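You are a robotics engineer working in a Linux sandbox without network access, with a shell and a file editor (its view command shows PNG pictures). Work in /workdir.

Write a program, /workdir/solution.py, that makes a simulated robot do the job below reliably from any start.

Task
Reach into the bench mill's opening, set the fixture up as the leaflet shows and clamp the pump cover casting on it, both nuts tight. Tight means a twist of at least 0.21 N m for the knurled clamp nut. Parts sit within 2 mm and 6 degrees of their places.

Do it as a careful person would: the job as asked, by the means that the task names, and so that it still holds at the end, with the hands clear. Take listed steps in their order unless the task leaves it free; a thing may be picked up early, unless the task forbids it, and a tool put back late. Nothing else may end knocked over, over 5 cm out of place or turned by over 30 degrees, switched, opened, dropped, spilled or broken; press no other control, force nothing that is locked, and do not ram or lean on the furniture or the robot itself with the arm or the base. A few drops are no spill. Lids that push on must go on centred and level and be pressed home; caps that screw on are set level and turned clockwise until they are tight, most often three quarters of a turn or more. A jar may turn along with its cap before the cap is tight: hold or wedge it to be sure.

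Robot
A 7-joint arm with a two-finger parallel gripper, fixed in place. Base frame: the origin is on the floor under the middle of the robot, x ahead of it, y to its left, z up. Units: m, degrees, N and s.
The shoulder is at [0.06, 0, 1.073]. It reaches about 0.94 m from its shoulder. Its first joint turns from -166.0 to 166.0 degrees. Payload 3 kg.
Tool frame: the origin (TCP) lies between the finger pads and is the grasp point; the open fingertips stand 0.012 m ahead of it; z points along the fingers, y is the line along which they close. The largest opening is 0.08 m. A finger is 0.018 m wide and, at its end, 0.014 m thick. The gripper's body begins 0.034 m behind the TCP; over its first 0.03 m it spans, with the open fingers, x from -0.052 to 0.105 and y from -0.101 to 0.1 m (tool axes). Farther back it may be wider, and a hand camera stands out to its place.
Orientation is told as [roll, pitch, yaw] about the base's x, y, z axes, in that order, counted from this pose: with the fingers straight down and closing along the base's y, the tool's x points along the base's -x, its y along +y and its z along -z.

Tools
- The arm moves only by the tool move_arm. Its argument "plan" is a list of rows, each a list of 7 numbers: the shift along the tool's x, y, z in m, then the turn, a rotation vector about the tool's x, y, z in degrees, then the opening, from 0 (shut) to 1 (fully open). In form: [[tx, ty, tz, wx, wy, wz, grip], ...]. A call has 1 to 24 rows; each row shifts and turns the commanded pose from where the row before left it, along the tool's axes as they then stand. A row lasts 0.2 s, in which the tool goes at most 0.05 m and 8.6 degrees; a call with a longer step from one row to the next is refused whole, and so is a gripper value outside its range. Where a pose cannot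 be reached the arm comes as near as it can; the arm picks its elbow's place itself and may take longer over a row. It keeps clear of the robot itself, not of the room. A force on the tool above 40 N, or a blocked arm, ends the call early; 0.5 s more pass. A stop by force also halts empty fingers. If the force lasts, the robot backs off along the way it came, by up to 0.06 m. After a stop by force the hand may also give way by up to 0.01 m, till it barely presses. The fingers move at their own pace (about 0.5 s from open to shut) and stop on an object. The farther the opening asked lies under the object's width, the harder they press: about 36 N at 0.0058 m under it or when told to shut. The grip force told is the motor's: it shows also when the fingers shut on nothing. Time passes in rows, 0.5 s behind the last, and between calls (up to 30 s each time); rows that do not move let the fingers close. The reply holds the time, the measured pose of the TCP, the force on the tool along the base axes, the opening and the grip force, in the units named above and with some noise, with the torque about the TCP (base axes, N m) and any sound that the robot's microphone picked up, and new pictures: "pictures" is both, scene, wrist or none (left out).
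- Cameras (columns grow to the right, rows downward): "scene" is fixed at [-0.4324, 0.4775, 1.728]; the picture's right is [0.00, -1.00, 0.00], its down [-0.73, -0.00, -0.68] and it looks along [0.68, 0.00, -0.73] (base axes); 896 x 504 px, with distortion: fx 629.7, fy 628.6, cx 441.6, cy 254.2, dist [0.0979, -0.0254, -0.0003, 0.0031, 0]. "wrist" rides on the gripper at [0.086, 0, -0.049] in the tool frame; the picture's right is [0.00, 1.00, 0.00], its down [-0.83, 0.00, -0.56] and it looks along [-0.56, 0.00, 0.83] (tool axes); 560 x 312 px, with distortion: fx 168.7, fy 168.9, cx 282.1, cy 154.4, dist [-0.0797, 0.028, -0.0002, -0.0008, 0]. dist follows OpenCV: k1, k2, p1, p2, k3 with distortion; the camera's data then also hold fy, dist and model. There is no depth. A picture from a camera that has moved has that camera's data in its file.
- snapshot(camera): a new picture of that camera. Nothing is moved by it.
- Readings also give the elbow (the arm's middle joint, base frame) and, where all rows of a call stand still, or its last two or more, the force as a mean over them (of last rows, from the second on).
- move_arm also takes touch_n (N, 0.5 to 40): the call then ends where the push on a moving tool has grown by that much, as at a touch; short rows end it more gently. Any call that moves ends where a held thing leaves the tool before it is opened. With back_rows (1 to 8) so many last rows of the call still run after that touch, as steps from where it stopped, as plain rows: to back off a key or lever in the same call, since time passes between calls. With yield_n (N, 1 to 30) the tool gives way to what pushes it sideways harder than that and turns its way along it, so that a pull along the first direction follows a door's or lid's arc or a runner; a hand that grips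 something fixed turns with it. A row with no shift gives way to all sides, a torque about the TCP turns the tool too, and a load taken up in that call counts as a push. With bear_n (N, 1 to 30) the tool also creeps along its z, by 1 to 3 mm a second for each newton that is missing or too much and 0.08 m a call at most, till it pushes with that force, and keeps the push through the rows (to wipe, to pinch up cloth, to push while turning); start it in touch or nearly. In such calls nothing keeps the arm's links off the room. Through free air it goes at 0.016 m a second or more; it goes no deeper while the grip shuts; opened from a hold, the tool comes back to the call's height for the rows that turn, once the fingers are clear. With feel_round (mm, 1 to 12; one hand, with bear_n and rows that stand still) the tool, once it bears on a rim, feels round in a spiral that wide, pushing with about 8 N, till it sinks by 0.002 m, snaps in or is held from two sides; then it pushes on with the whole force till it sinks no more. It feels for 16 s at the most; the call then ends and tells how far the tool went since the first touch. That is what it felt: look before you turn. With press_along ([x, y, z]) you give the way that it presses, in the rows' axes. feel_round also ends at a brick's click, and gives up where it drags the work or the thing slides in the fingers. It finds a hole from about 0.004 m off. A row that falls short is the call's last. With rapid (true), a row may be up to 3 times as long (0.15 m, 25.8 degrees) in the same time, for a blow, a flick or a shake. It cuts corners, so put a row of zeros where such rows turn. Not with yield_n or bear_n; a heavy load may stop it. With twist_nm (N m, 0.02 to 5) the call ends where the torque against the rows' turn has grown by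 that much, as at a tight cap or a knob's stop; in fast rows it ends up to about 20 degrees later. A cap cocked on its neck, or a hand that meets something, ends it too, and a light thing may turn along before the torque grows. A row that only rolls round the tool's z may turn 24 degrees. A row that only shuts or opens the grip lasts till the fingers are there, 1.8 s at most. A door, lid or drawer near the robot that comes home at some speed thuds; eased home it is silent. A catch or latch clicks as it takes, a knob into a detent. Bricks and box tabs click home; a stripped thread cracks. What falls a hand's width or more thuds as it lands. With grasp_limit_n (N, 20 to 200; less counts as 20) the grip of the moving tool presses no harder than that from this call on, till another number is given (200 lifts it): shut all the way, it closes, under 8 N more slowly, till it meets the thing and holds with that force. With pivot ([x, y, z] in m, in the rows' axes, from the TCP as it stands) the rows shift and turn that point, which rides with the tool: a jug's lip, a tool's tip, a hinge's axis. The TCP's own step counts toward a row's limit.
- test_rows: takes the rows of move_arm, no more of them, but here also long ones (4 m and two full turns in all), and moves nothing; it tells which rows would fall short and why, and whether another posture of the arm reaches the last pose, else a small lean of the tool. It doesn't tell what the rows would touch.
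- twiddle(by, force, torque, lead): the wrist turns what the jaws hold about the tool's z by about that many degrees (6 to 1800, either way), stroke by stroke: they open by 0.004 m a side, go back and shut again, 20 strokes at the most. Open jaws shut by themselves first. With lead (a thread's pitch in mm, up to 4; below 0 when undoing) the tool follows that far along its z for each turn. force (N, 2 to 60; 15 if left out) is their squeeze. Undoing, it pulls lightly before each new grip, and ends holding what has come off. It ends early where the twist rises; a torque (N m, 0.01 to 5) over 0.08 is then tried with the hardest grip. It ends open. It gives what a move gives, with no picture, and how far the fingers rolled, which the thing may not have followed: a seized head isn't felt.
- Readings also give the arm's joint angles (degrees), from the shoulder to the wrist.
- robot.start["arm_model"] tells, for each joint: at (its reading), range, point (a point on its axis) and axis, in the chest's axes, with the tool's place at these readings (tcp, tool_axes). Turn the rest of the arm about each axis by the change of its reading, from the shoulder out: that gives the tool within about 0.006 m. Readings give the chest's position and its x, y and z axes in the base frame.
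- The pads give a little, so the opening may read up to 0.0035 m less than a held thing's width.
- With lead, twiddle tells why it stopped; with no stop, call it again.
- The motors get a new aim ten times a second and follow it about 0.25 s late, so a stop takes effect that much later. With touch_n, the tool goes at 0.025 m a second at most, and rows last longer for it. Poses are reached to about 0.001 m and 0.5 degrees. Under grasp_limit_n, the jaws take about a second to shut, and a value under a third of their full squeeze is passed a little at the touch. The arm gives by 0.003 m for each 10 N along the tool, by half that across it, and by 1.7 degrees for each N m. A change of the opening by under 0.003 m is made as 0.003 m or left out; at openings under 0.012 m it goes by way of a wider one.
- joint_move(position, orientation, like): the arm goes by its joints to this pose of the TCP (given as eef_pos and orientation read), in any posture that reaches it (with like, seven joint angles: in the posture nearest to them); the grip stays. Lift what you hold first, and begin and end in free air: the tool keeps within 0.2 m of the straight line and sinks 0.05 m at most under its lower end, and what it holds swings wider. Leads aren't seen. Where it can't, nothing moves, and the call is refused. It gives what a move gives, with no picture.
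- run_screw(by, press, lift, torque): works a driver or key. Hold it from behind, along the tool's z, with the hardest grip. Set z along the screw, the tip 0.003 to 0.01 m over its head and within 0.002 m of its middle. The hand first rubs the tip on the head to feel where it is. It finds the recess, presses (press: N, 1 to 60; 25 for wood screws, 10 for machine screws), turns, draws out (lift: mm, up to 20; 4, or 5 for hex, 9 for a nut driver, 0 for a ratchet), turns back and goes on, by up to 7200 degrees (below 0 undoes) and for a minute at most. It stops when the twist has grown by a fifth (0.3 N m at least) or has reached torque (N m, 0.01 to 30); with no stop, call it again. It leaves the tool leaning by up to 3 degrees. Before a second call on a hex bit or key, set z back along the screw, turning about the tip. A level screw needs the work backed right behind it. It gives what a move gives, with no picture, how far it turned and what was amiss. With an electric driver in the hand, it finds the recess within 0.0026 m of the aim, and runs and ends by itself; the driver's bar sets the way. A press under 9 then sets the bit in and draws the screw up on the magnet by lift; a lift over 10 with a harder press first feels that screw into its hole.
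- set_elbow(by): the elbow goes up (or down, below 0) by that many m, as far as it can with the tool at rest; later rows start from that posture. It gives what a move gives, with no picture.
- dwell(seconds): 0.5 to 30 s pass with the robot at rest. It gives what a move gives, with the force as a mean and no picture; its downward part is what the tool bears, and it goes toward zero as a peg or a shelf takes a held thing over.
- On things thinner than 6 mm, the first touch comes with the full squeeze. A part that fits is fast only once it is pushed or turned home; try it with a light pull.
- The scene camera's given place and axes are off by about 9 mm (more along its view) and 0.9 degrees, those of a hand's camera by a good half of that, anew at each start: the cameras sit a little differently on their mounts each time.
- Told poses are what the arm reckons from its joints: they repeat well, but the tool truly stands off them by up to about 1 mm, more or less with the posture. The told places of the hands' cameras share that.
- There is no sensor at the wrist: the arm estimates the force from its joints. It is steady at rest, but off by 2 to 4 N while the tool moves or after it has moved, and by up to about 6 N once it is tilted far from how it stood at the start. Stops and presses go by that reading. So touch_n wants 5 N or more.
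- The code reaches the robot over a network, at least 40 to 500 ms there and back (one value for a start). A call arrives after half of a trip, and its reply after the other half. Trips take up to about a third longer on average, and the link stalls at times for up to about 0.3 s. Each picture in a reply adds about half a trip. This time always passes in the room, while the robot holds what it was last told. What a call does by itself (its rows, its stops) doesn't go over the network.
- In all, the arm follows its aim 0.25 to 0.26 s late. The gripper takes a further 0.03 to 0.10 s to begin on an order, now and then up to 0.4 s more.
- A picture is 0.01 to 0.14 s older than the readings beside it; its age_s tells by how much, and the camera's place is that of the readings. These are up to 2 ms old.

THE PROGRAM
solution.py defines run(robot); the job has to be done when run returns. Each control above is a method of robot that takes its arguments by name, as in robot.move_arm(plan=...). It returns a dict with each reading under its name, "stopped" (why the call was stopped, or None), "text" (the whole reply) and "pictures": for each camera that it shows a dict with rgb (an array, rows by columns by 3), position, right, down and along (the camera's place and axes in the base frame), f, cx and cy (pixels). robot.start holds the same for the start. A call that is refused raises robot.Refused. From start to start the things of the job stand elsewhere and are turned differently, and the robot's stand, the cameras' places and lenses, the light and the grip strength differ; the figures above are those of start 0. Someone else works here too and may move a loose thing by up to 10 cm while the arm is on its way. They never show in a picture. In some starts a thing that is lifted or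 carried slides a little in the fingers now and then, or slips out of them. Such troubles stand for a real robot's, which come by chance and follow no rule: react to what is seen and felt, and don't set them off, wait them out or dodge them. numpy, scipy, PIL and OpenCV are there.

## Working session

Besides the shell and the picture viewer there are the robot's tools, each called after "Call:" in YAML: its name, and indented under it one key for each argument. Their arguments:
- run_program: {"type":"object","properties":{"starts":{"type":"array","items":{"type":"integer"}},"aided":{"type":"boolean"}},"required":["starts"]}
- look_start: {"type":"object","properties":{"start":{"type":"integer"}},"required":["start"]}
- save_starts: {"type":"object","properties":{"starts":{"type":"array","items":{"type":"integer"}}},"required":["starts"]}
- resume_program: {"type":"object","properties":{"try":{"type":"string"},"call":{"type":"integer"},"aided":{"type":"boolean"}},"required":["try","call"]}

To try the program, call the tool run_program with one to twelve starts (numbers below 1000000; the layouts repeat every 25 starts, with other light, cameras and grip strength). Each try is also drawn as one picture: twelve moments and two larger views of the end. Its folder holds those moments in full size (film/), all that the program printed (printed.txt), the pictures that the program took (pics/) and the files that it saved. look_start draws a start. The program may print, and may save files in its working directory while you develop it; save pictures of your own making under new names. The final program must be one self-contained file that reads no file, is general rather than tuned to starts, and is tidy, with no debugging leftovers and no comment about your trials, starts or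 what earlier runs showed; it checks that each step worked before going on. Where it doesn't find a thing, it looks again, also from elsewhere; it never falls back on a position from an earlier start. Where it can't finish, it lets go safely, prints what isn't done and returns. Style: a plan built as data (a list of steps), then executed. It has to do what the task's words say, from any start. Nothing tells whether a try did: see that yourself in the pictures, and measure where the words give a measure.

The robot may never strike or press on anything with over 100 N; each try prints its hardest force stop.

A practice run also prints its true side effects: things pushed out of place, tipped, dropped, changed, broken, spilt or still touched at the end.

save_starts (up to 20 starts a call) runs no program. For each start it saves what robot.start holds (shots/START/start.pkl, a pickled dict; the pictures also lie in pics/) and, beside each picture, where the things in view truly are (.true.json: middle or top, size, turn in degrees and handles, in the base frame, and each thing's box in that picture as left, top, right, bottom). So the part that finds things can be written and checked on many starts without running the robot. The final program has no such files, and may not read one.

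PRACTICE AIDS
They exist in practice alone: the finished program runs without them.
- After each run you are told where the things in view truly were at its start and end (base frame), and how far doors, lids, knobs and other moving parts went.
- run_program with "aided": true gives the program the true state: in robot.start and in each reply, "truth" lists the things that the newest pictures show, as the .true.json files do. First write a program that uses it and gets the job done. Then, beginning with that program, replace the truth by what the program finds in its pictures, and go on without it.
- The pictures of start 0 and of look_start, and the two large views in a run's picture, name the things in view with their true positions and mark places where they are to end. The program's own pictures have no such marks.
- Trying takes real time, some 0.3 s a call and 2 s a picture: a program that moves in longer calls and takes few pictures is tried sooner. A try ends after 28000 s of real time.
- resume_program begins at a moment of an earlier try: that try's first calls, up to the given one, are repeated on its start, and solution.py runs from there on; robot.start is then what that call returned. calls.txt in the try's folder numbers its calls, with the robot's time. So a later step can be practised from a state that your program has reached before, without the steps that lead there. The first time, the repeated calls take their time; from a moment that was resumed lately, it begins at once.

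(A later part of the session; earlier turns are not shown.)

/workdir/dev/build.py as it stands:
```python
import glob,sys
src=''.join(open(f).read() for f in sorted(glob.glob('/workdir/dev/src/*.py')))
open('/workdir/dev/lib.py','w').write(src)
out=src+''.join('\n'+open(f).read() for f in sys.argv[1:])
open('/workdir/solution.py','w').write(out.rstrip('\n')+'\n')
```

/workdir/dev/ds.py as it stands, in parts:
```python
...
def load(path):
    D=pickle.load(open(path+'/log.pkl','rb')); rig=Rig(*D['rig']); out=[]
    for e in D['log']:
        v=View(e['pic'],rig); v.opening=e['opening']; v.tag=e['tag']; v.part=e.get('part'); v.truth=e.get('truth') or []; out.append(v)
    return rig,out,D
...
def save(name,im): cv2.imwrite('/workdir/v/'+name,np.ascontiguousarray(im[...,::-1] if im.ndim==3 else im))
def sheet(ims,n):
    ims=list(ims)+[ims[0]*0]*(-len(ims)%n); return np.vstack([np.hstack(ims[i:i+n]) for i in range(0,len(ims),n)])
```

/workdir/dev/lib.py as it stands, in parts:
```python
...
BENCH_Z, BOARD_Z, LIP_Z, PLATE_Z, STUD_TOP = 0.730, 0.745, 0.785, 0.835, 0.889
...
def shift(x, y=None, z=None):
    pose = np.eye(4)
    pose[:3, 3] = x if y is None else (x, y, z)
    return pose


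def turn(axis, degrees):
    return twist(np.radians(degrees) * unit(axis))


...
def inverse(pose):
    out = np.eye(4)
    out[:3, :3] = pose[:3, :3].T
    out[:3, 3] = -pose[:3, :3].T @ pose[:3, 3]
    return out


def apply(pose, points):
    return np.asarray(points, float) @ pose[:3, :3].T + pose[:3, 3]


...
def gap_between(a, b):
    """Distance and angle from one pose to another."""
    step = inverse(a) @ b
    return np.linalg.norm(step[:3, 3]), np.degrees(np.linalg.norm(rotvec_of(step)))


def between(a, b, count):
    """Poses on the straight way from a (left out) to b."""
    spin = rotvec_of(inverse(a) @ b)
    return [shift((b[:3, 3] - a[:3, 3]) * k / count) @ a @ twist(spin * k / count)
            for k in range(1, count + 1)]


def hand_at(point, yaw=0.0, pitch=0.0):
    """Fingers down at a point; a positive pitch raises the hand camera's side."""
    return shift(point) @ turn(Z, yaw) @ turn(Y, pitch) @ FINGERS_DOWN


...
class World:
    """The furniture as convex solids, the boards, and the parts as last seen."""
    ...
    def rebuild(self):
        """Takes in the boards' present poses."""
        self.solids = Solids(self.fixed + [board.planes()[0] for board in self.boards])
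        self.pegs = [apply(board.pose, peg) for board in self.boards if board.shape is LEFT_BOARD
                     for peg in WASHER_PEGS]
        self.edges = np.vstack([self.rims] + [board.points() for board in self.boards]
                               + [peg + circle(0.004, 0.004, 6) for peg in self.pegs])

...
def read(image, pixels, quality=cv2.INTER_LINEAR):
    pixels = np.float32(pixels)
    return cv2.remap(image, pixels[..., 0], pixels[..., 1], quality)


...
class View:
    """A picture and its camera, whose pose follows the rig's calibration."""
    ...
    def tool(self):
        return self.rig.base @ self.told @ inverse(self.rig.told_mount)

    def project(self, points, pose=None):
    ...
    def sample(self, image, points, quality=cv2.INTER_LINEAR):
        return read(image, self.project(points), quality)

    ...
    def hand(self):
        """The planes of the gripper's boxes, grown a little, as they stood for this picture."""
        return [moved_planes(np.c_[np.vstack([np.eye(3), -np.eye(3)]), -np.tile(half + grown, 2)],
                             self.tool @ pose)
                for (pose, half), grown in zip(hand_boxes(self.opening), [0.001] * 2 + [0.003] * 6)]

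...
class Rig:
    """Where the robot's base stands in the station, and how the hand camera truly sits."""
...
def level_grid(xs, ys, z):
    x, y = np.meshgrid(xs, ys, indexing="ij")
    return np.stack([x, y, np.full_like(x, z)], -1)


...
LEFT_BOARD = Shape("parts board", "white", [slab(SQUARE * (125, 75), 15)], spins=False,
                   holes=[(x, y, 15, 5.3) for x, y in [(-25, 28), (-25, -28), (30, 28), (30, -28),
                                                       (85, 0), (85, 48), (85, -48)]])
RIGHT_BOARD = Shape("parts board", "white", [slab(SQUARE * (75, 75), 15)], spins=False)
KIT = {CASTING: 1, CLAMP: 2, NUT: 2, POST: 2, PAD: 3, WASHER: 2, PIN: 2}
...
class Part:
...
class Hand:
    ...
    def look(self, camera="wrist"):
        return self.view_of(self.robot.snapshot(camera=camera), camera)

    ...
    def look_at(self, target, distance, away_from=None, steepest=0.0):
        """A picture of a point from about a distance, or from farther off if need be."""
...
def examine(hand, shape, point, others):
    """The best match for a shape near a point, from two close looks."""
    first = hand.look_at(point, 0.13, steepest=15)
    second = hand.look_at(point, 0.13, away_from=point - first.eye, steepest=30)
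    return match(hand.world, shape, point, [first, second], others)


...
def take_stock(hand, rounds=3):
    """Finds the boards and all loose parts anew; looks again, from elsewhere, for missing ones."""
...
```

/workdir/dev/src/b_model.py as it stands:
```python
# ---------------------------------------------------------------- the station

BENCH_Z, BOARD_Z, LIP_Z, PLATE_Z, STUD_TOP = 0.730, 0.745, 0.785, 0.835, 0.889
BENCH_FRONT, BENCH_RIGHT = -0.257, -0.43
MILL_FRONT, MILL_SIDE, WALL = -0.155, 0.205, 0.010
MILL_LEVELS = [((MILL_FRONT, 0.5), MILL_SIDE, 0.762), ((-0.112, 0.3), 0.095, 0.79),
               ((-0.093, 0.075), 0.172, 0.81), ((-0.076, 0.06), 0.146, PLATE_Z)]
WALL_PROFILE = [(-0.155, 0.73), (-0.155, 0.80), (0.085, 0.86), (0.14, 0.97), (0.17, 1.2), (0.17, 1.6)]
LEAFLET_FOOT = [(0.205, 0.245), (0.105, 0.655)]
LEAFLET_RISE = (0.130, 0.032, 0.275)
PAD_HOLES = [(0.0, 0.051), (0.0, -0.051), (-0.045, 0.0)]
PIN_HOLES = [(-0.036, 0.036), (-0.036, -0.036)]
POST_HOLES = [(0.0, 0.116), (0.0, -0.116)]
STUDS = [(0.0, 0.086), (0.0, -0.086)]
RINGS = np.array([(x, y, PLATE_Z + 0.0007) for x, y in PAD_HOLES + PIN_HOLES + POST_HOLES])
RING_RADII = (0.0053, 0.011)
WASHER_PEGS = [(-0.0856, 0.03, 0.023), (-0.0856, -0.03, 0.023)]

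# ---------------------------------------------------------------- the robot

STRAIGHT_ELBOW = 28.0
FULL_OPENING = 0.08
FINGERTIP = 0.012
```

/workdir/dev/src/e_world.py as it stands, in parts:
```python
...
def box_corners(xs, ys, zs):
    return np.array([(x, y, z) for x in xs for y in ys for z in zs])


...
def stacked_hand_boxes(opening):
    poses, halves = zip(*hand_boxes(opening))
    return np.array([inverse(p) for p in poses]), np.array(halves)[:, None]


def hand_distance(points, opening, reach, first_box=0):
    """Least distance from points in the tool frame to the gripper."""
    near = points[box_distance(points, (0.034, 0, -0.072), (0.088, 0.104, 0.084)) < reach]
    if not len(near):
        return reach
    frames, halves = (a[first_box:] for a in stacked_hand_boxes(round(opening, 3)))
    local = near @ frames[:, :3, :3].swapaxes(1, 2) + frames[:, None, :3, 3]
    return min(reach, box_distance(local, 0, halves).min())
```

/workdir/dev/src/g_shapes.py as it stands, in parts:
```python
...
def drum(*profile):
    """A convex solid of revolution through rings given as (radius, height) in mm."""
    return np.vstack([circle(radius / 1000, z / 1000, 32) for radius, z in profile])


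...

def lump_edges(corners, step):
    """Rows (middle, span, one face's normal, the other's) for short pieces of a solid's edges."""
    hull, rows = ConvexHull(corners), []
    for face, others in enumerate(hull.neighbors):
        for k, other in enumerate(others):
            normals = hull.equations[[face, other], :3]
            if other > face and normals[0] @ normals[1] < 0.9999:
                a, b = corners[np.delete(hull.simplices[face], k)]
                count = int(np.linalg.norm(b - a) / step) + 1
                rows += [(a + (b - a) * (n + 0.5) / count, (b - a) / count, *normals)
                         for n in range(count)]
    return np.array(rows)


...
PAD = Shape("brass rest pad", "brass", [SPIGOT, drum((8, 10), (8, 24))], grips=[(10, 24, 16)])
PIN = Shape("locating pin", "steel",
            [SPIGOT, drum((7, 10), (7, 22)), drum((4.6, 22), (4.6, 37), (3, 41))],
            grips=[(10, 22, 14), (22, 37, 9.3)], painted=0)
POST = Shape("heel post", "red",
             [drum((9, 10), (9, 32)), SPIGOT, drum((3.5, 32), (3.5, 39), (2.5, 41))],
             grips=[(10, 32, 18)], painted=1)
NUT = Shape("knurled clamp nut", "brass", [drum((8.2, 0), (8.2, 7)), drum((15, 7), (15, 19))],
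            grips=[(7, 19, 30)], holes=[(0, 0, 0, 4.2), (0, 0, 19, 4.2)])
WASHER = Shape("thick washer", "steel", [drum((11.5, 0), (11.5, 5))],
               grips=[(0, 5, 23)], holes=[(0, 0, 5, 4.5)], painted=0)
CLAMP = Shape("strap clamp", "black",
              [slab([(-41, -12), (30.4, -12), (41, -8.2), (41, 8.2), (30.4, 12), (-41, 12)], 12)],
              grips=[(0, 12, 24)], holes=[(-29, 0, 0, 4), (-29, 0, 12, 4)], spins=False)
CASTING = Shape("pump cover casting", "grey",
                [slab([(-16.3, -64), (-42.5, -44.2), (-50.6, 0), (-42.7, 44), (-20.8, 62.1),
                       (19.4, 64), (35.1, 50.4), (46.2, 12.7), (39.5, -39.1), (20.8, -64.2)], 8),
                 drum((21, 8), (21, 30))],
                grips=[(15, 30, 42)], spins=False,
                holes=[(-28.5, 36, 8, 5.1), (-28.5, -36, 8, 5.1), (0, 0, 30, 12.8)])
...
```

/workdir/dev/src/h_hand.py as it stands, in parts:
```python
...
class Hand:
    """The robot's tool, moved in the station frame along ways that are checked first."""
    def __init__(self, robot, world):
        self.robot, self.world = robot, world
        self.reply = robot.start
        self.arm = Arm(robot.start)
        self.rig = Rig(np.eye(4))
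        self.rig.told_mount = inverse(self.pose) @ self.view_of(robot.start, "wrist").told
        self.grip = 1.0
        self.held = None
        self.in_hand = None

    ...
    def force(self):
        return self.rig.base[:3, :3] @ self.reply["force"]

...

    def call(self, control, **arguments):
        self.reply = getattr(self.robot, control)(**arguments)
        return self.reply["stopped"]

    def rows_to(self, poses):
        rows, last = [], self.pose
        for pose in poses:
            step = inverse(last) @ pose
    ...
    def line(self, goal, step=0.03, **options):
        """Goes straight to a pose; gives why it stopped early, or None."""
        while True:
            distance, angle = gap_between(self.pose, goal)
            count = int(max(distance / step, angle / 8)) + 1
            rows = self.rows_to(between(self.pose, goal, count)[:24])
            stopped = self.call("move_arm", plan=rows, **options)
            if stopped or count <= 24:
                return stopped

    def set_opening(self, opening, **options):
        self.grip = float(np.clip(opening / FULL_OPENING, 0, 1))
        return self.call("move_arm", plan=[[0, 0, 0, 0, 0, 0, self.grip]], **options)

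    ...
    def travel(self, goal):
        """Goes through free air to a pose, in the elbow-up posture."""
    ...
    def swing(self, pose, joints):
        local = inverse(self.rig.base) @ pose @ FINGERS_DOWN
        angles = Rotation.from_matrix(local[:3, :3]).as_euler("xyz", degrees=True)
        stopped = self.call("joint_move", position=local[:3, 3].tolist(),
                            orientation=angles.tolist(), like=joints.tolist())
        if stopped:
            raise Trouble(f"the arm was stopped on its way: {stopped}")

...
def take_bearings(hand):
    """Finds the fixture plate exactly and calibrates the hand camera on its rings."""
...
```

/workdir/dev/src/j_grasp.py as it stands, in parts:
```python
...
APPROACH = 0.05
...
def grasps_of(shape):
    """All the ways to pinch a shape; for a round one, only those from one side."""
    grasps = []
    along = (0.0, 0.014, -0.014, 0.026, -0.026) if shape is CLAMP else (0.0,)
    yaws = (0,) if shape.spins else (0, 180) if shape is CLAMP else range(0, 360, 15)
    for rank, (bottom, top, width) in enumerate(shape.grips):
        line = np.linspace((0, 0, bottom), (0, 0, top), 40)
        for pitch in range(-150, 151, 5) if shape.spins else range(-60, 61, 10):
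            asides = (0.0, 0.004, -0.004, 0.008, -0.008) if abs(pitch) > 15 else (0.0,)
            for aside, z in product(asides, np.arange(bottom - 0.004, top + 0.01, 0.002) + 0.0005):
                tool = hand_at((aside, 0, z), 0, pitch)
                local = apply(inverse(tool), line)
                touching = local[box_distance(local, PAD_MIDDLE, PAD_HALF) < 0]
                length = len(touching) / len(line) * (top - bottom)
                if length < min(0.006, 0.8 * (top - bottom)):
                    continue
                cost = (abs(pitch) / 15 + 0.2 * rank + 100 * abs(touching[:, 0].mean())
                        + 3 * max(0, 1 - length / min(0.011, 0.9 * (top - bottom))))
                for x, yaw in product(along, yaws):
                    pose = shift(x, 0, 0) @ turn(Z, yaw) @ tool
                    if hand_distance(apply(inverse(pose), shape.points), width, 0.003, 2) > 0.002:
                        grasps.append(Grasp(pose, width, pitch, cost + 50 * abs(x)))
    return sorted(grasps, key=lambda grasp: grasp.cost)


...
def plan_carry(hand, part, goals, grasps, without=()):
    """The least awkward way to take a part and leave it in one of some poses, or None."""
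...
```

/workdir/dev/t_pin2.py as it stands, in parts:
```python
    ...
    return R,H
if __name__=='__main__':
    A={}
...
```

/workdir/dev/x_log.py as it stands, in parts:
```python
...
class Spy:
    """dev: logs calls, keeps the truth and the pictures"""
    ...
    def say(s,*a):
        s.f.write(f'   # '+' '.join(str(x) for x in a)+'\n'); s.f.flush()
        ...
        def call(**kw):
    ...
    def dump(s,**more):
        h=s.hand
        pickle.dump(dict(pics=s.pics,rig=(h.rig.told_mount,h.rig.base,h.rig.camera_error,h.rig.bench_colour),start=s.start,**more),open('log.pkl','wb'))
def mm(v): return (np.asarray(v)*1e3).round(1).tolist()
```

View /workdir/runs/011_start0/film.png

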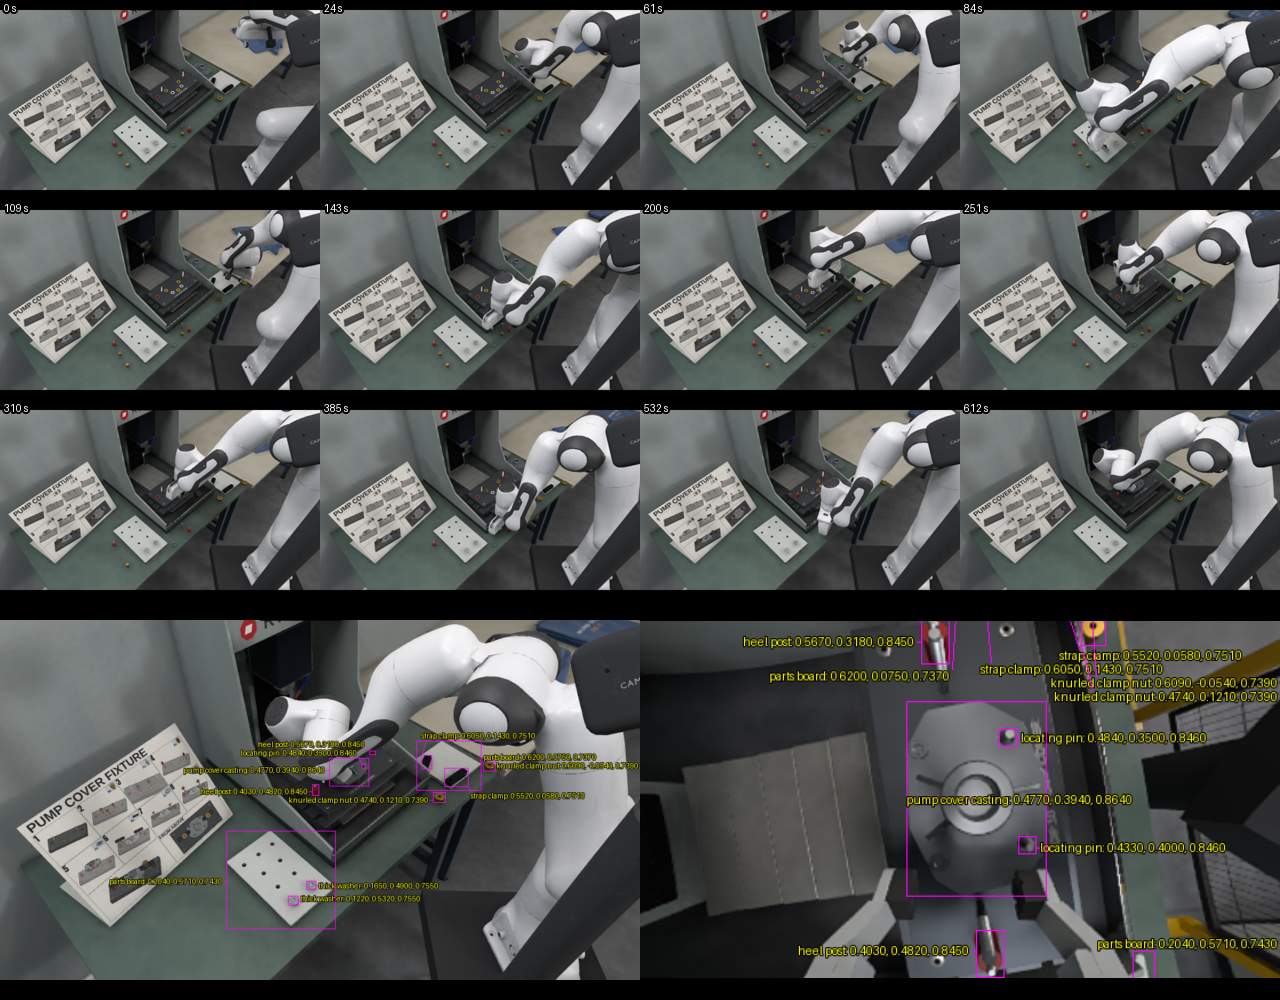

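```bash
cd /workdir/runs/011_start0; sed -n '148,163p;225,236p;242,244p;429,456p' calls.log | cut -c1-175; sed -n 243p calls.log | cut -c1-700; sed -n 164p calls.log | cut -c170-600; ls pics | wc -l
```

```text
   # carry brass rest pad [0.0, 0.0, 24.5] 0 0.63
147 move_arm {'plan': 1} t=223 p=[-69.8, 448.3, 804.6] o=[0.3, 0.1, -20.0] F=[-1.1, 0.5, -0.6] M=[-0.2, -0.04, -0.23] gap=27.7 
148 joint_move {} t=225 p=[-83.1, 451.8, 804.4] o=[0.1, -0.1, 11.6] F=[1.0, 0.1, 0.5] M=[-0.05, 0.06, -0.09] gap=27.7 
149 snap
150 move_arm {'plan': 2, 'touch_n': 8} t=228 p=[-83.2, 451.1, 754.0] o=[0.1, -0.1, 11.4] F=[0.1, -0.6, 2.9] M=[-0.02, -0.02, -0.01] gap=27.7 
151 move_arm {'plan': 1} t=229 p=[-83.8, 451.9, 755.6] o=[-0.1, 0.3, 11.4] F=[-0.7, -1.4, 0.5] M=[0.09, -0.09, -0.07] gap=27.7 
152 move_arm {'plan': 1} t=230 p=[-83.8, 451.8, 755.4] o=[-0.1, 0.3, 11.4] F=[-0.6, -1.3, 0.6] M=[0.08, -0.1, -0.07] gap=14.8 
153 move_arm {'plan': 2} t=231 p=[-84.1, 452.1, 795.1] o=[-0.2, 0.3, 11.4] F=[-0.4, -1.2, -0.3] M=[0.1, -0.09, -0.14] gap=14.8 
154 snap
155 joint_move {} t=233 p=[-154.2, 452.1, 814.6] o=[-0.2, 0.3, 11.4] F=[0.5, -0.6, -0.2] M=[0.1, 0.08, -0.1] gap=14.8 
156 joint_move {} t=236 p=[-69.9, 50.7, 904.4] o=[-0.1, 0.1, 74.6] F=[-0.9, 1.1, 0.8] M=[-0.21, -0.13, -0.02] gap=14.8 
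157 joint_move {} t=238 p=[0.3, 51.4, 883.9] o=[-0.0, 0.1, 75.1] F=[-1.2, 0.1, 0.4] M=[-0.04, -0.16, 0.04] gap=14.8 
158 snap
   # offset (0, 0) leave z 849.5
159 move_arm {'plan': 1} t=239 p=[-0.2, 50.4, 863.3] o=[-0.1, 0.1, 75.1] F=[0.2, 0.4, -0.1] M=[-0.13, 0.02, -0.17] gap=14.8 
160 move_arm {'plan': 1} t=240 p=[0.5, 51.1, 862.2] o=[0.4, -0.2, 74.6] F=[-0.4, -1.1, 0.3] M=[-0.0, -0.04, -0.15] gap=14.8 
   # carry brass rest pad [0.0, 0.0, 24.5] 0 0.96
212 move_arm {'plan': 1} t=296 p=[-202.7, 149.2, 804.3] o=[-0.1, 0.1, -20.0] F=[-0.1, -0.7, -0.2] M=[0.04, 0.13, -0.08] gap=27.7 
213 joint_move {} t=299 p=[-217.4, 152.6, 804.4] o=[0.0, -0.1, 91.1] F=[-0.2, -1.1, 1.7] M=[0.15, -0.11, -0.11] gap=27.7 
214 snap
215 move_arm {'plan': 2, 'touch_n': 8} t=302 p=[-216.7, 151.6, 756.1] o=[-0.1, -0.1, 91.0] F=[0.3, -1.1, 2.7] M=[0.06, -0.04, 0.03] gap=27.7 STOP stopped in row 2: the force o
216 move_arm {'plan': 1} t=303 p=[-216.2, 152.5, 755.6] o=[-0.5, -0.3, 90.8] F=[-1.6, -2.1, 5.6] M=[0.06, -0.46, -0.06] gap=27.7 
217 move_arm {'plan': 1} t=304 p=[-216.9, 153.5, 755.7] o=[-0.3, 0.2, 91.2] F=[-2.1, -2.6, 4.7] M=[0.22, -0.5, -0.04] gap=14.8 
218 move_arm {'plan': 2} t=306 p=[-217.0, 152.8, 794.5] o=[0.3, 0.4, 91.3] F=[-1.0, -1.4, 0.0] M=[0.13, -0.14, -0.06] gap=14.8 
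219 snap
220 joint_move {} t=307 p=[-217.0, 152.7, 814.1] o=[0.2, 0.4, 91.3] F=[-0.4, -1.1, -0.4] M=[0.11, -0.09, -0.2] gap=14.8 
221 joint_move {} t=310 p=[-108.1, 51.2, 889.8] o=[-0.1, 0.0, 0.2] F=[-1.0, -0.1, -0.2] M=[-0.16, -0.23, -0.1] gap=14.8 
222 joint_move {} t=313 p=[0.2, -50.8, 904.4] o=[0.0, 0.2, 74.8] F=[-0.6, -0.2, 0.8] M=[-0.14, -0.1, -0.11] gap=14.8 
227 move_arm {'plan': 2, 'bear_n': 12, 'feel_round': 4} t=320 p=[0.4, -51.4, 850.8] o=[0.0, -0.2, 75.3] F=[0.1, -0.6, 3.4] M=[0.02, -0.01, 0.04] gap=14.8 STOP stopped in row 2
      mean force: [-0.53, -0.8, 8.66] | the tool went since the first touch: [-0.0016, -0.0021, -0.01] | stopped in row 2: it sank and bears again, or is held from two sides; 
228 snap
   # carry pump cover casting [0.0, 0.0, 21.5] -10 1.2
395 move_arm {'plan': 1} t=570 p=[103.7, -358.9, 808.9] o=[0.0, -15.2, 60.1] F=[-1.6, -1.4, 0.7] M=[0.12, -0.12, 0.01] gap=54.0 
396 joint_move {} t=572 p=[103.6, -358.6, 828.6] o=[0.0, -15.2, 60.1] F=[0.1, -3.0, -0.7] M=[0.3, -0.02, -0.04] gap=54.0 
397 joint_move {} t=574 p=[97.9, -355.8, 820.7] o=[0.1, -9.8, -12.2] F=[0.7, -1.3, -0.6] M=[0.05, 0.13, -0.03] gap=54.0 
398 joint_move {} t=575 p=[97.7, -355.7, 800.8] o=[-0.1, -10.1, -12.0] F=[-0.4, -1.1, 1.5] M=[0.06, -0.04, -0.03] gap=54.0 
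399 snap
400 move_arm {'plan': 2, 'touch_n': 8} t=579 p=[104.6, -357.2, 760.4] o=[-0.0, -10.1, -12.0] F=[-0.6, -1.9, 2.0] M=[0.22, -0.06, -0.06] gap=54.0 STOP stopped in row 2: the for
401 move_arm {'plan': 1} t=580 p=[105.8, -357.7, 760.0] o=[0.6, -10.0, -11.9] F=[-4.7, 0.7, 14.7] M=[0.42, 0.05, 0.04] gap=54.0 
402 move_arm {'plan': 1} t=581 p=[107.5, -358.3, 762.9] o=[0.1, -10.3, -12.2] F=[-2.6, 1.2, 16.3] M=[0.12, 0.16, -0.17] gap=40.3 
403 move_arm {'plan': 2} t=582 p=[105.5, -357.1, 790.8] o=[0.1, -10.0, -12.2] F=[0.4, -0.7, -2.8] M=[-0.02, 0.11, -0.07] gap=40.3 
404 snap
405 joint_move {} t=585 p=[35.1, -357.4, 859.5] o=[0.1, -10.0, -12.2] F=[0.7, -0.8, -2.5] M=[0.01, 0.09, -0.13] gap=40.3 
406 joint_move {} t=587 p=[-99.9, -178.5, 923.0] o=[-0.1, 0.0, -0.1] F=[0.8, -0.9, -2.1] M=[0.18, 0.08, -0.14] gap=40.3 
407 joint_move {} t=589 p=[-77.5, 0.6, 925.7] o=[0.1, -10.0, 74.7] F=[0.6, -2.3, -3.5] M=[0.14, -0.0, 0.01] gap=40.3 
408 joint_move {} t=591 p=[-7.0, 0.0, 905.3] o=[0.1, -10.0, 75.1] F=[-1.4, -0.8, -3.0] M=[-0.03, -0.11, -0.11] gap=40.3 
409 snap
   # final [-7.5, 0.0, 870.5]
410 move_arm {'plan': 1} t=592 p=[-7.7, -0.1, 898.7] o=[0.1, -10.0, 75.1] F=[-0.2, -1.1, -2.6] M=[0.06, 0.02, -0.1] gap=40.3 STOP stopped in row 1: the force on the tool passe
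411 move_arm {'plan': 2, 'touch_n': 6} t=593 p=[-7.4, 0.0, 898.5] o=[0.1, -10.0, 75.1] F=[-0.2, -1.8, -3.0] M=[0.17, -0.07, -0.14] gap=40.3 STOP stopped in row 1: the force on
412 move_arm {'plan': 2, 'bear_n': 12, 'feel_round': 4} t=604 p=[-5.8, -0.5, 883.6] o=[6.4, -8.3, 74.3] F=[0.2, -2.6, -1.9] M=[0.13, -0.09, -0.04] gap=40.3 STOP stopped in row
      mean force: [2.48, -2.07, 5.98] | the tool went since the first touch: [0.0008, 0.0005, -0.0141] | stops so far: 1, the hardest at 40 N | stopped in row 2: it sank and b
413 snap
414 move_arm {'plan': 1} t=606 p=[-5.8, -0.5, 883.7] o=[6.4, -8.3, 74.3] F=[-0.6, -2.1, 0.2] M=[0.11, -0.03, -0.09] gap=48.2 
415 move_arm {'plan': 2} t=607 p=[-6.3, -0.7, 923.6] o=[6.4, -8.2, 74.3] F=[-0.9, -3.0, -0.9] M=[0.33, -0.19, -0.16] gap=48.2 
416 snap
417 joint_move {} t=608 p=[-6.5, -0.7, 943.2] o=[6.4, -8.2, 74.3] F=[-0.6, -1.3, -0.9] M=[0.09, -0.08, -0.05] gap=48.2 
418 joint_move {} t=610 p=[6.7, 45.5, 918.7] o=[-0.1, 34.1, 79.9] F=[0.8, 0.1, 1.1] M=[0.19, -0.01, -0.18] gap=48.2 
419 joint_move {} t=611 p=[6.7, 46.1, 899.6] o=[-0.1, 34.1, 79.9] F=[0.0, 0.3, 2.0] M=[0.12, -0.09, -0.12] gap=48.2 
      mean force: [-0.53, -0.8, 8.66] | the tool went since the first touch: [-0.0016, -0.0021, -0.01] | stopped in row 2: it sank and bears again, or is held from two sides; the commanded pose is now the measured one
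e on the tool changed by as much as was asked; the commanded pose now lies on the row's line, as far along as the tool got
218
```

```bash
cd /workdir/dev; cat > pics.py <<'EOF'
"""pics.py RUN n n n ... : sheet of the snapshots with those call numbers"""
import sys,glob; from ds import *
def loadrun(r):
    r=glob.glob(f'/workdir/runs/{r}*')[0]; D=pickle.load(open(r+'/log.pkl','rb')); rig=Rig(*D['rig']); V={}
    for n,p,t,o in D['pics']:
        v=View(p,rig,p['rgb'].shape[1]<800); v.opening=o; v.truth=t; V[n]=v
    return rig,V,D
if __name__=='__main__':
    rig,V,D=loadrun(sys.argv[1]); ims=[]
    for a in sys.argv[2:]:
        n=min(V,key=lambda k:abs(k-int(a))); im=u8(V[n].rgb).copy(); cv2.putText(im,str(n),(4,16),0,0.6,(255,255,0),1); ims.append(im)
    save('a.png',sheet(ims,2 if len(ims)<5 else 3))
EOF
python pics.py 011 158 213 399 405 408 413
```

```text
(no output)
```

View /workdir/v/a.png

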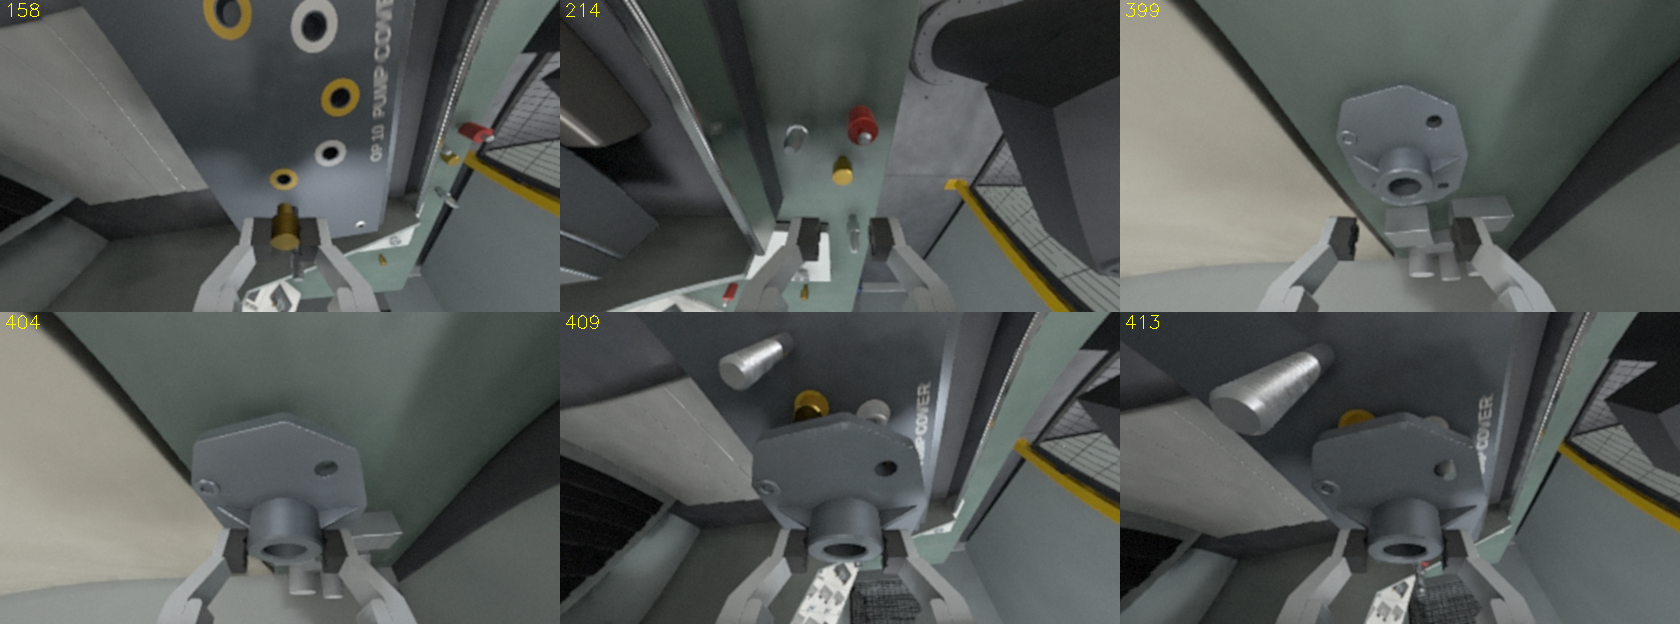

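```bash
cd /workdir/dev
python - <<'EOF'
p='src/h_hand.py'; s=open(p).read()
s=s.replace('''        self.grip = 1.0
''','''        self.aim = self.pose
        self.grip = 1.0
''')
s=s.replace('''    def call(self, control, **arguments):
        self.reply = getattr(self.robot, control)(**arguments)
        return self.reply["stopped"]

    def rows_to(self, poses):
        rows, last = [], self.pose
''','''    def call(self, control, goal=None, **arguments):
        """Uses a control of the robot, and notes the pose (base frame) that it is left aiming at."""
        self.reply = getattr(self.robot, control)(**arguments)
        reached = goal is not None and not self.reply["stopped"]
        self.aim = inverse(self.rig.base) @ (goal if reached else self.pose)
        return self.reply["stopped"]

    @property
    def commanded(self):
        return self.rig.base @ self.aim

    def rows_to(self, poses):
        rows, last = [], self.commanded
''')
s=s.replace('''            distance, angle = gap_between(self.pose, goal)
            count = int(max(distance / step, angle / 8)) + 1
            rows = self.rows_to(between(self.pose, goal, count)[:24])
            stopped = self.call("move_arm", plan=rows, **options)
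''','''            distance, angle = gap_between(self.commanded, goal)
            count = int(max(distance / step, angle / 8)) + 1
            poses = between(self.commanded, goal, count)[:24]
            stopped = self.call("move_arm", poses[-1], plan=self.rows_to(poses), **options)
''')
s=s.replace('''return self.call("move_arm", plan=[[0, 0, 0, 0, 0, 0, self.grip]], **options)''','''return self.call("move_arm", self.commanded, plan=[[0, 0, 0, 0, 0, 0, self.grip]], **options)''')
s=s.replace('''self.call("joint_move", position=''','''self.call("joint_move", pose, position=''')
open(p,'w').write(s)
EOF
cat >> x_log.py <<'EOF'
def resumed(robot,name):
    import glob
    D=pickle.load(open(glob.glob(f'/workdir/runs/{name}*')[0]+'/log.pkl','rb'))
    S=Spy(robot); S.start=D['start']; W=World(); h=Hand(S,W); S.hand=h
    h.rig=Rig(*D['rig']); h.reply=robot.start; h.aim=inverse(h.rig.base)@h.pose; h.grip=h.opening/0.08
    SH={s.name:s for s in KIT}
    for name,pose,fitted,level in D.get('parts',[]): W.parts.append(Part(SH[name],pose,1,level,fitted))
    for left,pose in D.get('boards',[]): W.boards.append(Part(LEFT_BOARD if left else RIGHT_BOARD,pose))
    W.rebuild()
    return S,W,h
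def state(W): return dict(parts=[(p.shape.name,p.pose,p.fitted,p.level) for p in W.parts],boards=[(b.shape is LEFT_BOARD,b.pose) for b in W.boards])
EOF
cat > x_e2.py <<'EOF'
def run(robot):
    S=Spy(robot); W=World(); h=Hand(S,W); S.hand=h
    take_bearings(h); h.set_opening(0)
    P=[(-0.152,y,0.81,90) for y in (0.15,0,-0.15)]+[(-0.135,y,0.81,90) for y in (0.15,0.0)]
    P+=[(x,0.2,z,0) for x,z in ((-0.148,0.83),(-0.1,0.84),(-0.05,0.85),(0,0.87),(0.05,0.88))]
    P+=[(-0.12,0.06,0.81,90),(-0.105,0.0,0.82,90),(-0.105,0.15,0.82,90),(-0.088,0.0,0.83,90),(0,0.16,0.84,90),(0,0.18,0.84,90),(0.075,0,0.84,0),(0.11,0.0,0.84,0),(0.11,0.14,0.84,0),(0,0.086,0.9,0),(-0.03,0,0.85,0)]
    for x,y,z,yaw in P:
        try:
            h.travel(hand_at((x,y,0.93),yaw)); h.line(hand_at((x,y,z+0.012),yaw),touch_n=7)
            h.line(hand_at((x,y,0.76),yaw),touch_n=7,step=0.005)
            print((x,y),mm(h.pose[:3,3]-0.012*Z),h.force.round(1),(h.rig.base[:3,:3]@h.reply['moment']).round(2))
            h.line(hand_at((x,y,0.93),yaw))
        except Trouble as e: print((x,y),e)
    S.dump()
EOF
python build.py x_log.py x_e2.py
```

```text
(no output)
```

Call:
run_program:
  starts: [0]
  aided: true

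```text
start 0: the program ran to its end; ended at 211 s after 95 calls; force stops 2, the hardest at 40 N; side effects: none; picture: runs/012_start0/film.png
truly, at the start (base frame, m): brass rest pad middle [0.107, 0.66, 0.742], turned -11.0 degrees; brass rest pad middle [0.051, 0.618, 0.742], turned 167.0 degrees; brass rest pad middle [0.224, 0.355, 0.742], turned -21.0 degrees; locating pin middle [0.158, 0.402, 0.75], turned 79.0 degrees; heel post middle [0.159, 0.695, 0.75], turned -97.0 degrees; strap clamp middle [0.552, 0.058, 0.751], turned 130.0 degrees; thick washer middle [0.122, 0.532, 0.755], turned 45.0 degrees; locating pin middle [0.27, 0.352, 0.75], turned 142.0 degrees; heel post middle [0.247, 0.317, 0.75], turned -55.0 degrees; strap clamp middle [0.605, 0.143, 0.751], turned 159.0 degrees; thick washer middle [0.165, 0.49, 0.755], turned 45.0 degrees; pump cover casting middle [0.753, 0.193, 0.745], turned -135.0 degrees; knurled clamp nut middle [0.609, -0.054, 0.739], turned 100.0 degrees; knurled clamp nut middle [0.474, 0.121, 0.739], turned 160.0 degrees
truly, at the end (base frame, m): brass rest pad middle [0.107, 0.66, 0.742], turned -11.0 degrees; brass rest pad middle [0.051, 0.618, 0.742], turned 167.0 degrees; brass rest pad middle [0.224, 0.355, 0.742], turned -21.0 degrees; locating pin middle [0.158, 0.402, 0.75], turned 79.0 degrees; heel post middle [0.159, 0.695, 0.75], turned -97.0 degrees; strap clamp middle [0.552, 0.058, 0.751], turned 130.0 degrees; thick washer middle [0.122, 0.532, 0.755], turned 45.0 degrees; locating pin middle [0.27, 0.352, 0.75], turned 142.0 degrees; heel post middle [0.247, 0.317, 0.75], turned -55.0 degrees; strap clamp middle [0.605, 0.143, 0.751], turned 159.0 degrees; thick washer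 middle [0.165, 0.49, 0.755], turned 45.0 degrees; pump cover casting middle [0.753, 0.193, 0.745], turned -135.0 degrees; knurled clamp nut middle [0.609, -0.054, 0.739], turned 100.0 degrees; knurled clamp nut middle [0.474, 0.121, 0.739], turned 160.0 degrees; parts board middle [0.204, 0.571, 0.743], turned -45.0 degrees; parts board middle [0.62, 0.075, 0.737], turned -47.0 degrees
(-0.152, 0.15) [-151.7, 149.9, 790.6] [-0.   0.6  0.6] [ 0.06 -0.06  0.11]
(-0.152, 0) [-151.5, -0.2, 790.5] [-0.3 -1.7  1.3] [ 0.17 -0.1   0.12]
(-0.152, -0.15) [-151.7, -148.7, 790.5] [ 0.1 -0.1  1.2] [0.07 0.04 0.03]
(-0.135, 0.15) [-134.8, 149.8, 788.8] [-0.1 -0.3  0.1] [ 0.04 -0.02  0.09]
(-0.135, 0.0) [-134.0, -0.3, 789.0] [-0.9 -0.4  1.3] [-0.04 -0.12 -0.03]
(-0.148, 0.2) [-148.1, 200.0, 808.0] [-1.3 -0.8  2.7] [ 0.12 -0.13 -0.03]
(-0.1, 0.2) [-99.8, 200.2, 819.6] [-0.7 -0.8  2.6] [ 0.11 -0.04 -0.12]
(-0.05, 0.2) [-50.1, 200.5, 831.4] [-0.6 -0.4  2.4] [-0.13 -0.03  0.14]
(0, 0.2) [-0.0, 200.3, 843.1] [-1.1 -2.5  1.9] [ 0.15 -0.05 -0.05]
(0.05, 0.2) [50.1, 200.1, 855.2] [-2.6 -0.5  2.4] [-0.11 -0.19  0.1 ]
(-0.12, 0.06) [-119.4, 60.2, 788.9] [-1.   0.4  1.7] [-0.16 -0.23  0.  ]
(-0.105, 0.0) [-105.0, 0.1, 815.5] [-1.9 -1.3  3.5] [ 0.   -0.08  0.01]
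(-0.105, 0.15) [-104.9, 149.9, 815.5] [-0.5 -1.1  1.5] [ 0.09 -0.02 -0.02]
(-0.088, 0.0) [-88.2, 0.4, 835.5] [-3.  -0.4  5. ] [ 0.04 -0.08 -0.01]
(0, 0.16) [1.1, 159.8, 815.7] [-1.3 -1.4  2. ] [-0.04 -0.13 -0.08]
(0, 0.18) [0.2, 179.3, 828.5] [-14.6  -5.6  13.8] [-0.06 -1.87 -0.43]
(0.075, 0) [75.4, -0.5, 815.5] [-0.5 -0.1  1.9] [-0.11 -0.1   0.05]
(0.11, 0.0) [110.5, -0.2, 790.6] [ 0.6 -0.7  1.3] [0.01 0.06 0.02]
(0.11, 0.14) no free way for the arm
(0, 0.086) [0.2, 86.0, 890.1] [-0.4 -1.3  2.9] [ 0.09  0.06 -0.05]
(-0.03, 0) [-29.8, -0.1, 835.7] [-1.1 -0.4  2.9] [ 0.11 -0.09 -0.05]
```

```bash
cd /workdir/runs/012_start0; grep -B2 "limit at 40" calls.log | cut -c1-200; cd /workdir/dev; grep -n "LIP_Z" src/*.py | cut -c1-160
```

```text
80 joint_move {} t=179 p=[75.5, -0.3, 930.7] o=[0.1, -0.1, 0.1] F=[1.0, -1.0, 2.1] M=[0.08, 0.12, -0.1] gap=0.0 
81 move_arm {'plan': 3, 'touch_n': 7} t=182 p=[75.4, -0.6, 852.5] o=[0.1, -0.1, 0.1] F=[-0.8, -0.5, 1.6] M=[0.03, -0.1, 0.14] gap=0.0 
82 move_arm {'plan': 19, 'touch_n': 7} t=184 p=[75.4, -0.5, 827.5] o=[0.1, -0.1, 0.1] F=[-0.5, -0.1, 1.9] M=[-0.11, -0.1, 0.05] gap=0.0 STOP stopped in row 7: the force on the tool passed its limit at
--
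84 joint_move {} t=187 p=[110.2, 0.2, 930.1] o=[0.1, -0.1, 0.2] F=[-2.1, -0.0, 0.5] M=[-0.16, -0.27, 0.02] gap=0.0 
85 move_arm {'plan': 3, 'touch_n': 7} t=191 p=[110.5, -0.3, 852.4] o=[0.1, -0.2, 0.1] F=[-0.8, -0.5, 2.2] M=[-0.01, 0.03, -0.05] gap=0.0 
86 move_arm {'plan': 19, 'touch_n': 7} t=194 p=[110.5, -0.2, 802.6] o=[0.1, -0.1, 0.1] F=[0.6, -0.7, 1.3] M=[0.01, 0.06, 0.02] gap=0.0 STOP stopped in row 12: the force on the tool passed its limit at
src/b_model.py:3:BENCH_Z, BOARD_Z, LIP_Z, PLATE_Z, STUD_TOP = 0.730, 0.745, 0.785, 0.835, 0.889
src/e_world.py:84:        rims.append(along_path([(MILL_FRONT, s * MILL_SIDE, LIP_Z) for s in (1, -1)], 0.006))
src/e_world.py:93:        solids += [box_corners((MILL_FRONT, MILL_FRONT + 0.006), sides, (BENCH_Z, LIP_Z)),
```

```bash
cd /workdir/dev; cat > /tmp/t.py <<'EOF'
import sys; sys.path.insert(0,'/workdir/dev')
from pics import *
rig,V,D=loadrun('011'); ims=[]
def rect(v,pose,z,r=0.07,st=0.00035):
    g=level_grid(np.arange(r,-r,-st),np.arange(r,-r,-st),z); im=u8(v.sample(v.rgb,apply(pose,g),cv2.INTER_CUBIC),0.6).copy()
    for k in range(-60,61,20):
        c=int((r-k/1e3)/st); cv2.line(im,(c,0),(c,8),(255,255,0)); cv2.line(im,(0,c),(8,c),(255,255,0))
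    return im
P=shift(-0.0075,0,PLATE_Z+0.014); ks=sorted(V)
print(ks[-6:])
ims=[rect(V[ks[-1]],P,0.008),rect(V[416],P,0.008)]
for k in (ks[-1],416):
    v=V[k]; c=v.project(apply(P,[0,0,0.015])); ims.append(u8(cv2.resize(cv2.getRectSubPix(v.rgb,(160,160),tuple(map(float,c))),ims[0].shape[1::-1],interpolation=cv2.INTER_CUBIC),0.6))
save('a.png',sheet(ims,4))
EOF
python /tmp/t.py
```

```text
[399, 404, 409, 413, 416, 420]
```

View /workdir/v/a.png

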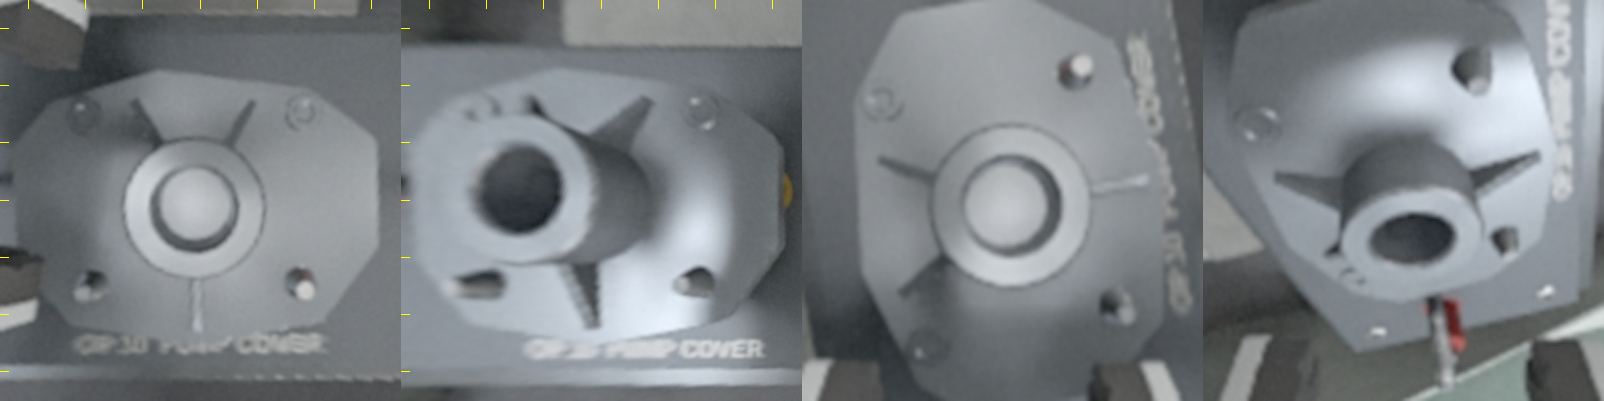

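```bash
cd /workdir/dev && python - <<'EOF'
def sub(p,a,b):
    s=open(p).read(); assert a in s,(p,a); open(p,'w').write(s.replace(a,b))
sub('src/b_model.py','0.730, 0.745, 0.785, 0.835, 0.889','0.730, 0.745, 0.790, 0.835, 0.8895')
sub('src/b_model.py','''[((MILL_FRONT, 0.5), MILL_SIDE, 0.762), ((-0.112, 0.3), 0.095, 0.79),
               ((-0.093, 0.075), 0.172, 0.81), ((-0.076, 0.06), 0.146, PLATE_Z)]''','''[((MILL_FRONT, 0.5), MILL_SIDE, LIP_Z), ((-0.096, 0.08), 0.172, 0.815),
               ((-0.076, 0.06), 0.146, PLATE_Z)]''')
sub('src/b_model.py','(-0.155, 0.80), (0.085, 0.86)','(-0.155, 0.804), (0.085, 0.861)')
sub('src/e_world.py','''        solids += [box_corners((MILL_FRONT, MILL_FRONT + 0.006), sides, (BENCH_Z, LIP_Z)),
                   box_corners((0.17, 0.5), sides, (0.93, 1.6))]
''','''        solids.append(box_corners((0.17, 0.5), sides, (0.93, 1.6)))
''')
sub('src/g_shapes.py','''def lump_edges(''','''def rib(heading):
    """One of the casting's ribs, which run down from its boss to its flange."""
    corners = [(r, y, z) for r, z in ((20, 8), (20, 23), (43, 9), (43, 8)) for y in (-1.5, 1.5)]
    return apply(turn(Z, heading), np.array(corners) / 1000)


def lump_edges(''')
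sub('src/g_shapes.py','''drum((21, 8), (21, 30))],''','''drum((21, 8), (21, 30)), rib(30), rib(-30), rib(180)],''')
sub('src/j_grasp.py','''if hand_distance(apply(inverse(pose), shape.points), width, 0.003, 2) > 0.002:''','''if hand_distance(apply(inverse(pose), shape.points), width + 0.005, 0.003) > 0.002:''')
sub('src/e_world.py','''def hand_distance(points, opening, reach, first_box=0):''','''def hand_distance(points, opening, reach):''')
sub('src/e_world.py','''(a[first_box:] for a in stacked_hand_boxes(round(opening, 3)))''','''stacked_hand_boxes(round(opening, 3))''')
EOF
cat > x_e3.py <<'EOF'
def take(hand,part,goal):
    c=plan_carry(hand,part,[goal],grasps_of(part.shape))
    hand.robot.say('carry',part.shape.name,mm(c.grasp.tool[:3,3]),c.grasp.pitch,round(c.cost,2))
    hand.set_opening(c.grasp.width+0.012)
    hand.travel(c.take@shift(0,0,-APPROACH)); hand.look()
    hand.line(c.take,touch_n=8,step=0.004)
    before=hand.pose
    hand.set_opening(0)
    hand.held=part; hand.in_hand=inverse(before)@part.pose
    hand.line(shift(0,0,0.04)@hand.commanded); hand.look()
    return c
def run(robot):
    S,W,h=resumed(robot,'011')
    h.line(shift(0,0,0.05)@h.pose)
    for shape,xy in [(PAD,xy) for xy in PAD_HOLES]+[(PIN,xy) for xy in PIN_HOLES]+[(POST,xy) for xy in POST_HOLES]: W.parts.append(Part(shape,shift(*xy,PLATE_Z-0.01),fitted=True))
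    W.parts.append(Part(CASTING,shift(-0.0075,0,PLATE_Z+0.014),fitted=True))
    take_stock(h)
    seats=[(CLAMP,shift(0,s*0.087,PLATE_Z+0.022)@turn(Z,-90*s)) for s in (1,-1)]+[(WASHER,shift(*xy,PLATE_Z+0.034)) for xy in STUDS]+[(NUT,shift(*xy,PLATE_Z+0.039)) for xy in STUDS]
    for n,(shape,goal) in enumerate(seats):
        part=[p for p in W.parts if p.shape is shape and not p.fitted][0]
        part.pose=examine(h,shape,part.middle,[p for p in W.parts if p is not part]).pose
        c=take(h,part,goal); up=STUD_TOP-goal[2,3]
        S.say('leave',mm(c.leave[:3,3]),'up',mm(up))
        h.travel(shift(0,0,up+0.015)@c.leave); h.look()
        h.line(shift(0,0,up+0.004)@c.leave,touch_n=7)
        h.line(shift(0,0,-0.002)@c.leave,touch_n=6,step=0.002); h.look()
        if h.pose[2,3]>c.leave[2,3]+0.002:
            h.call('move_arm',plan=[[0,0,0,0,0,0,0]]*2,bear_n=10,feel_round=4); h.look()
        if shape is NUT:
            for k in range(3):
                h.call('twiddle',by=1800,force=15,torque=0.35,lead=1.25); h.look()
                print(h.reply['text'])
        h.set_opening(c.grasp.width+0.008); h.held=None; part.pose=goal; part.fitted=True
        h.line(shift(0,0,0.04)@h.pose); h.look()
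        S.dump(**state(W))
    h.look_at((0,0,PLATE_Z),0.15,steepest=40)
    S.dump(**state(W))
EOF
python build.py x_log.py x_e3.py
```

```text
(no output)
```

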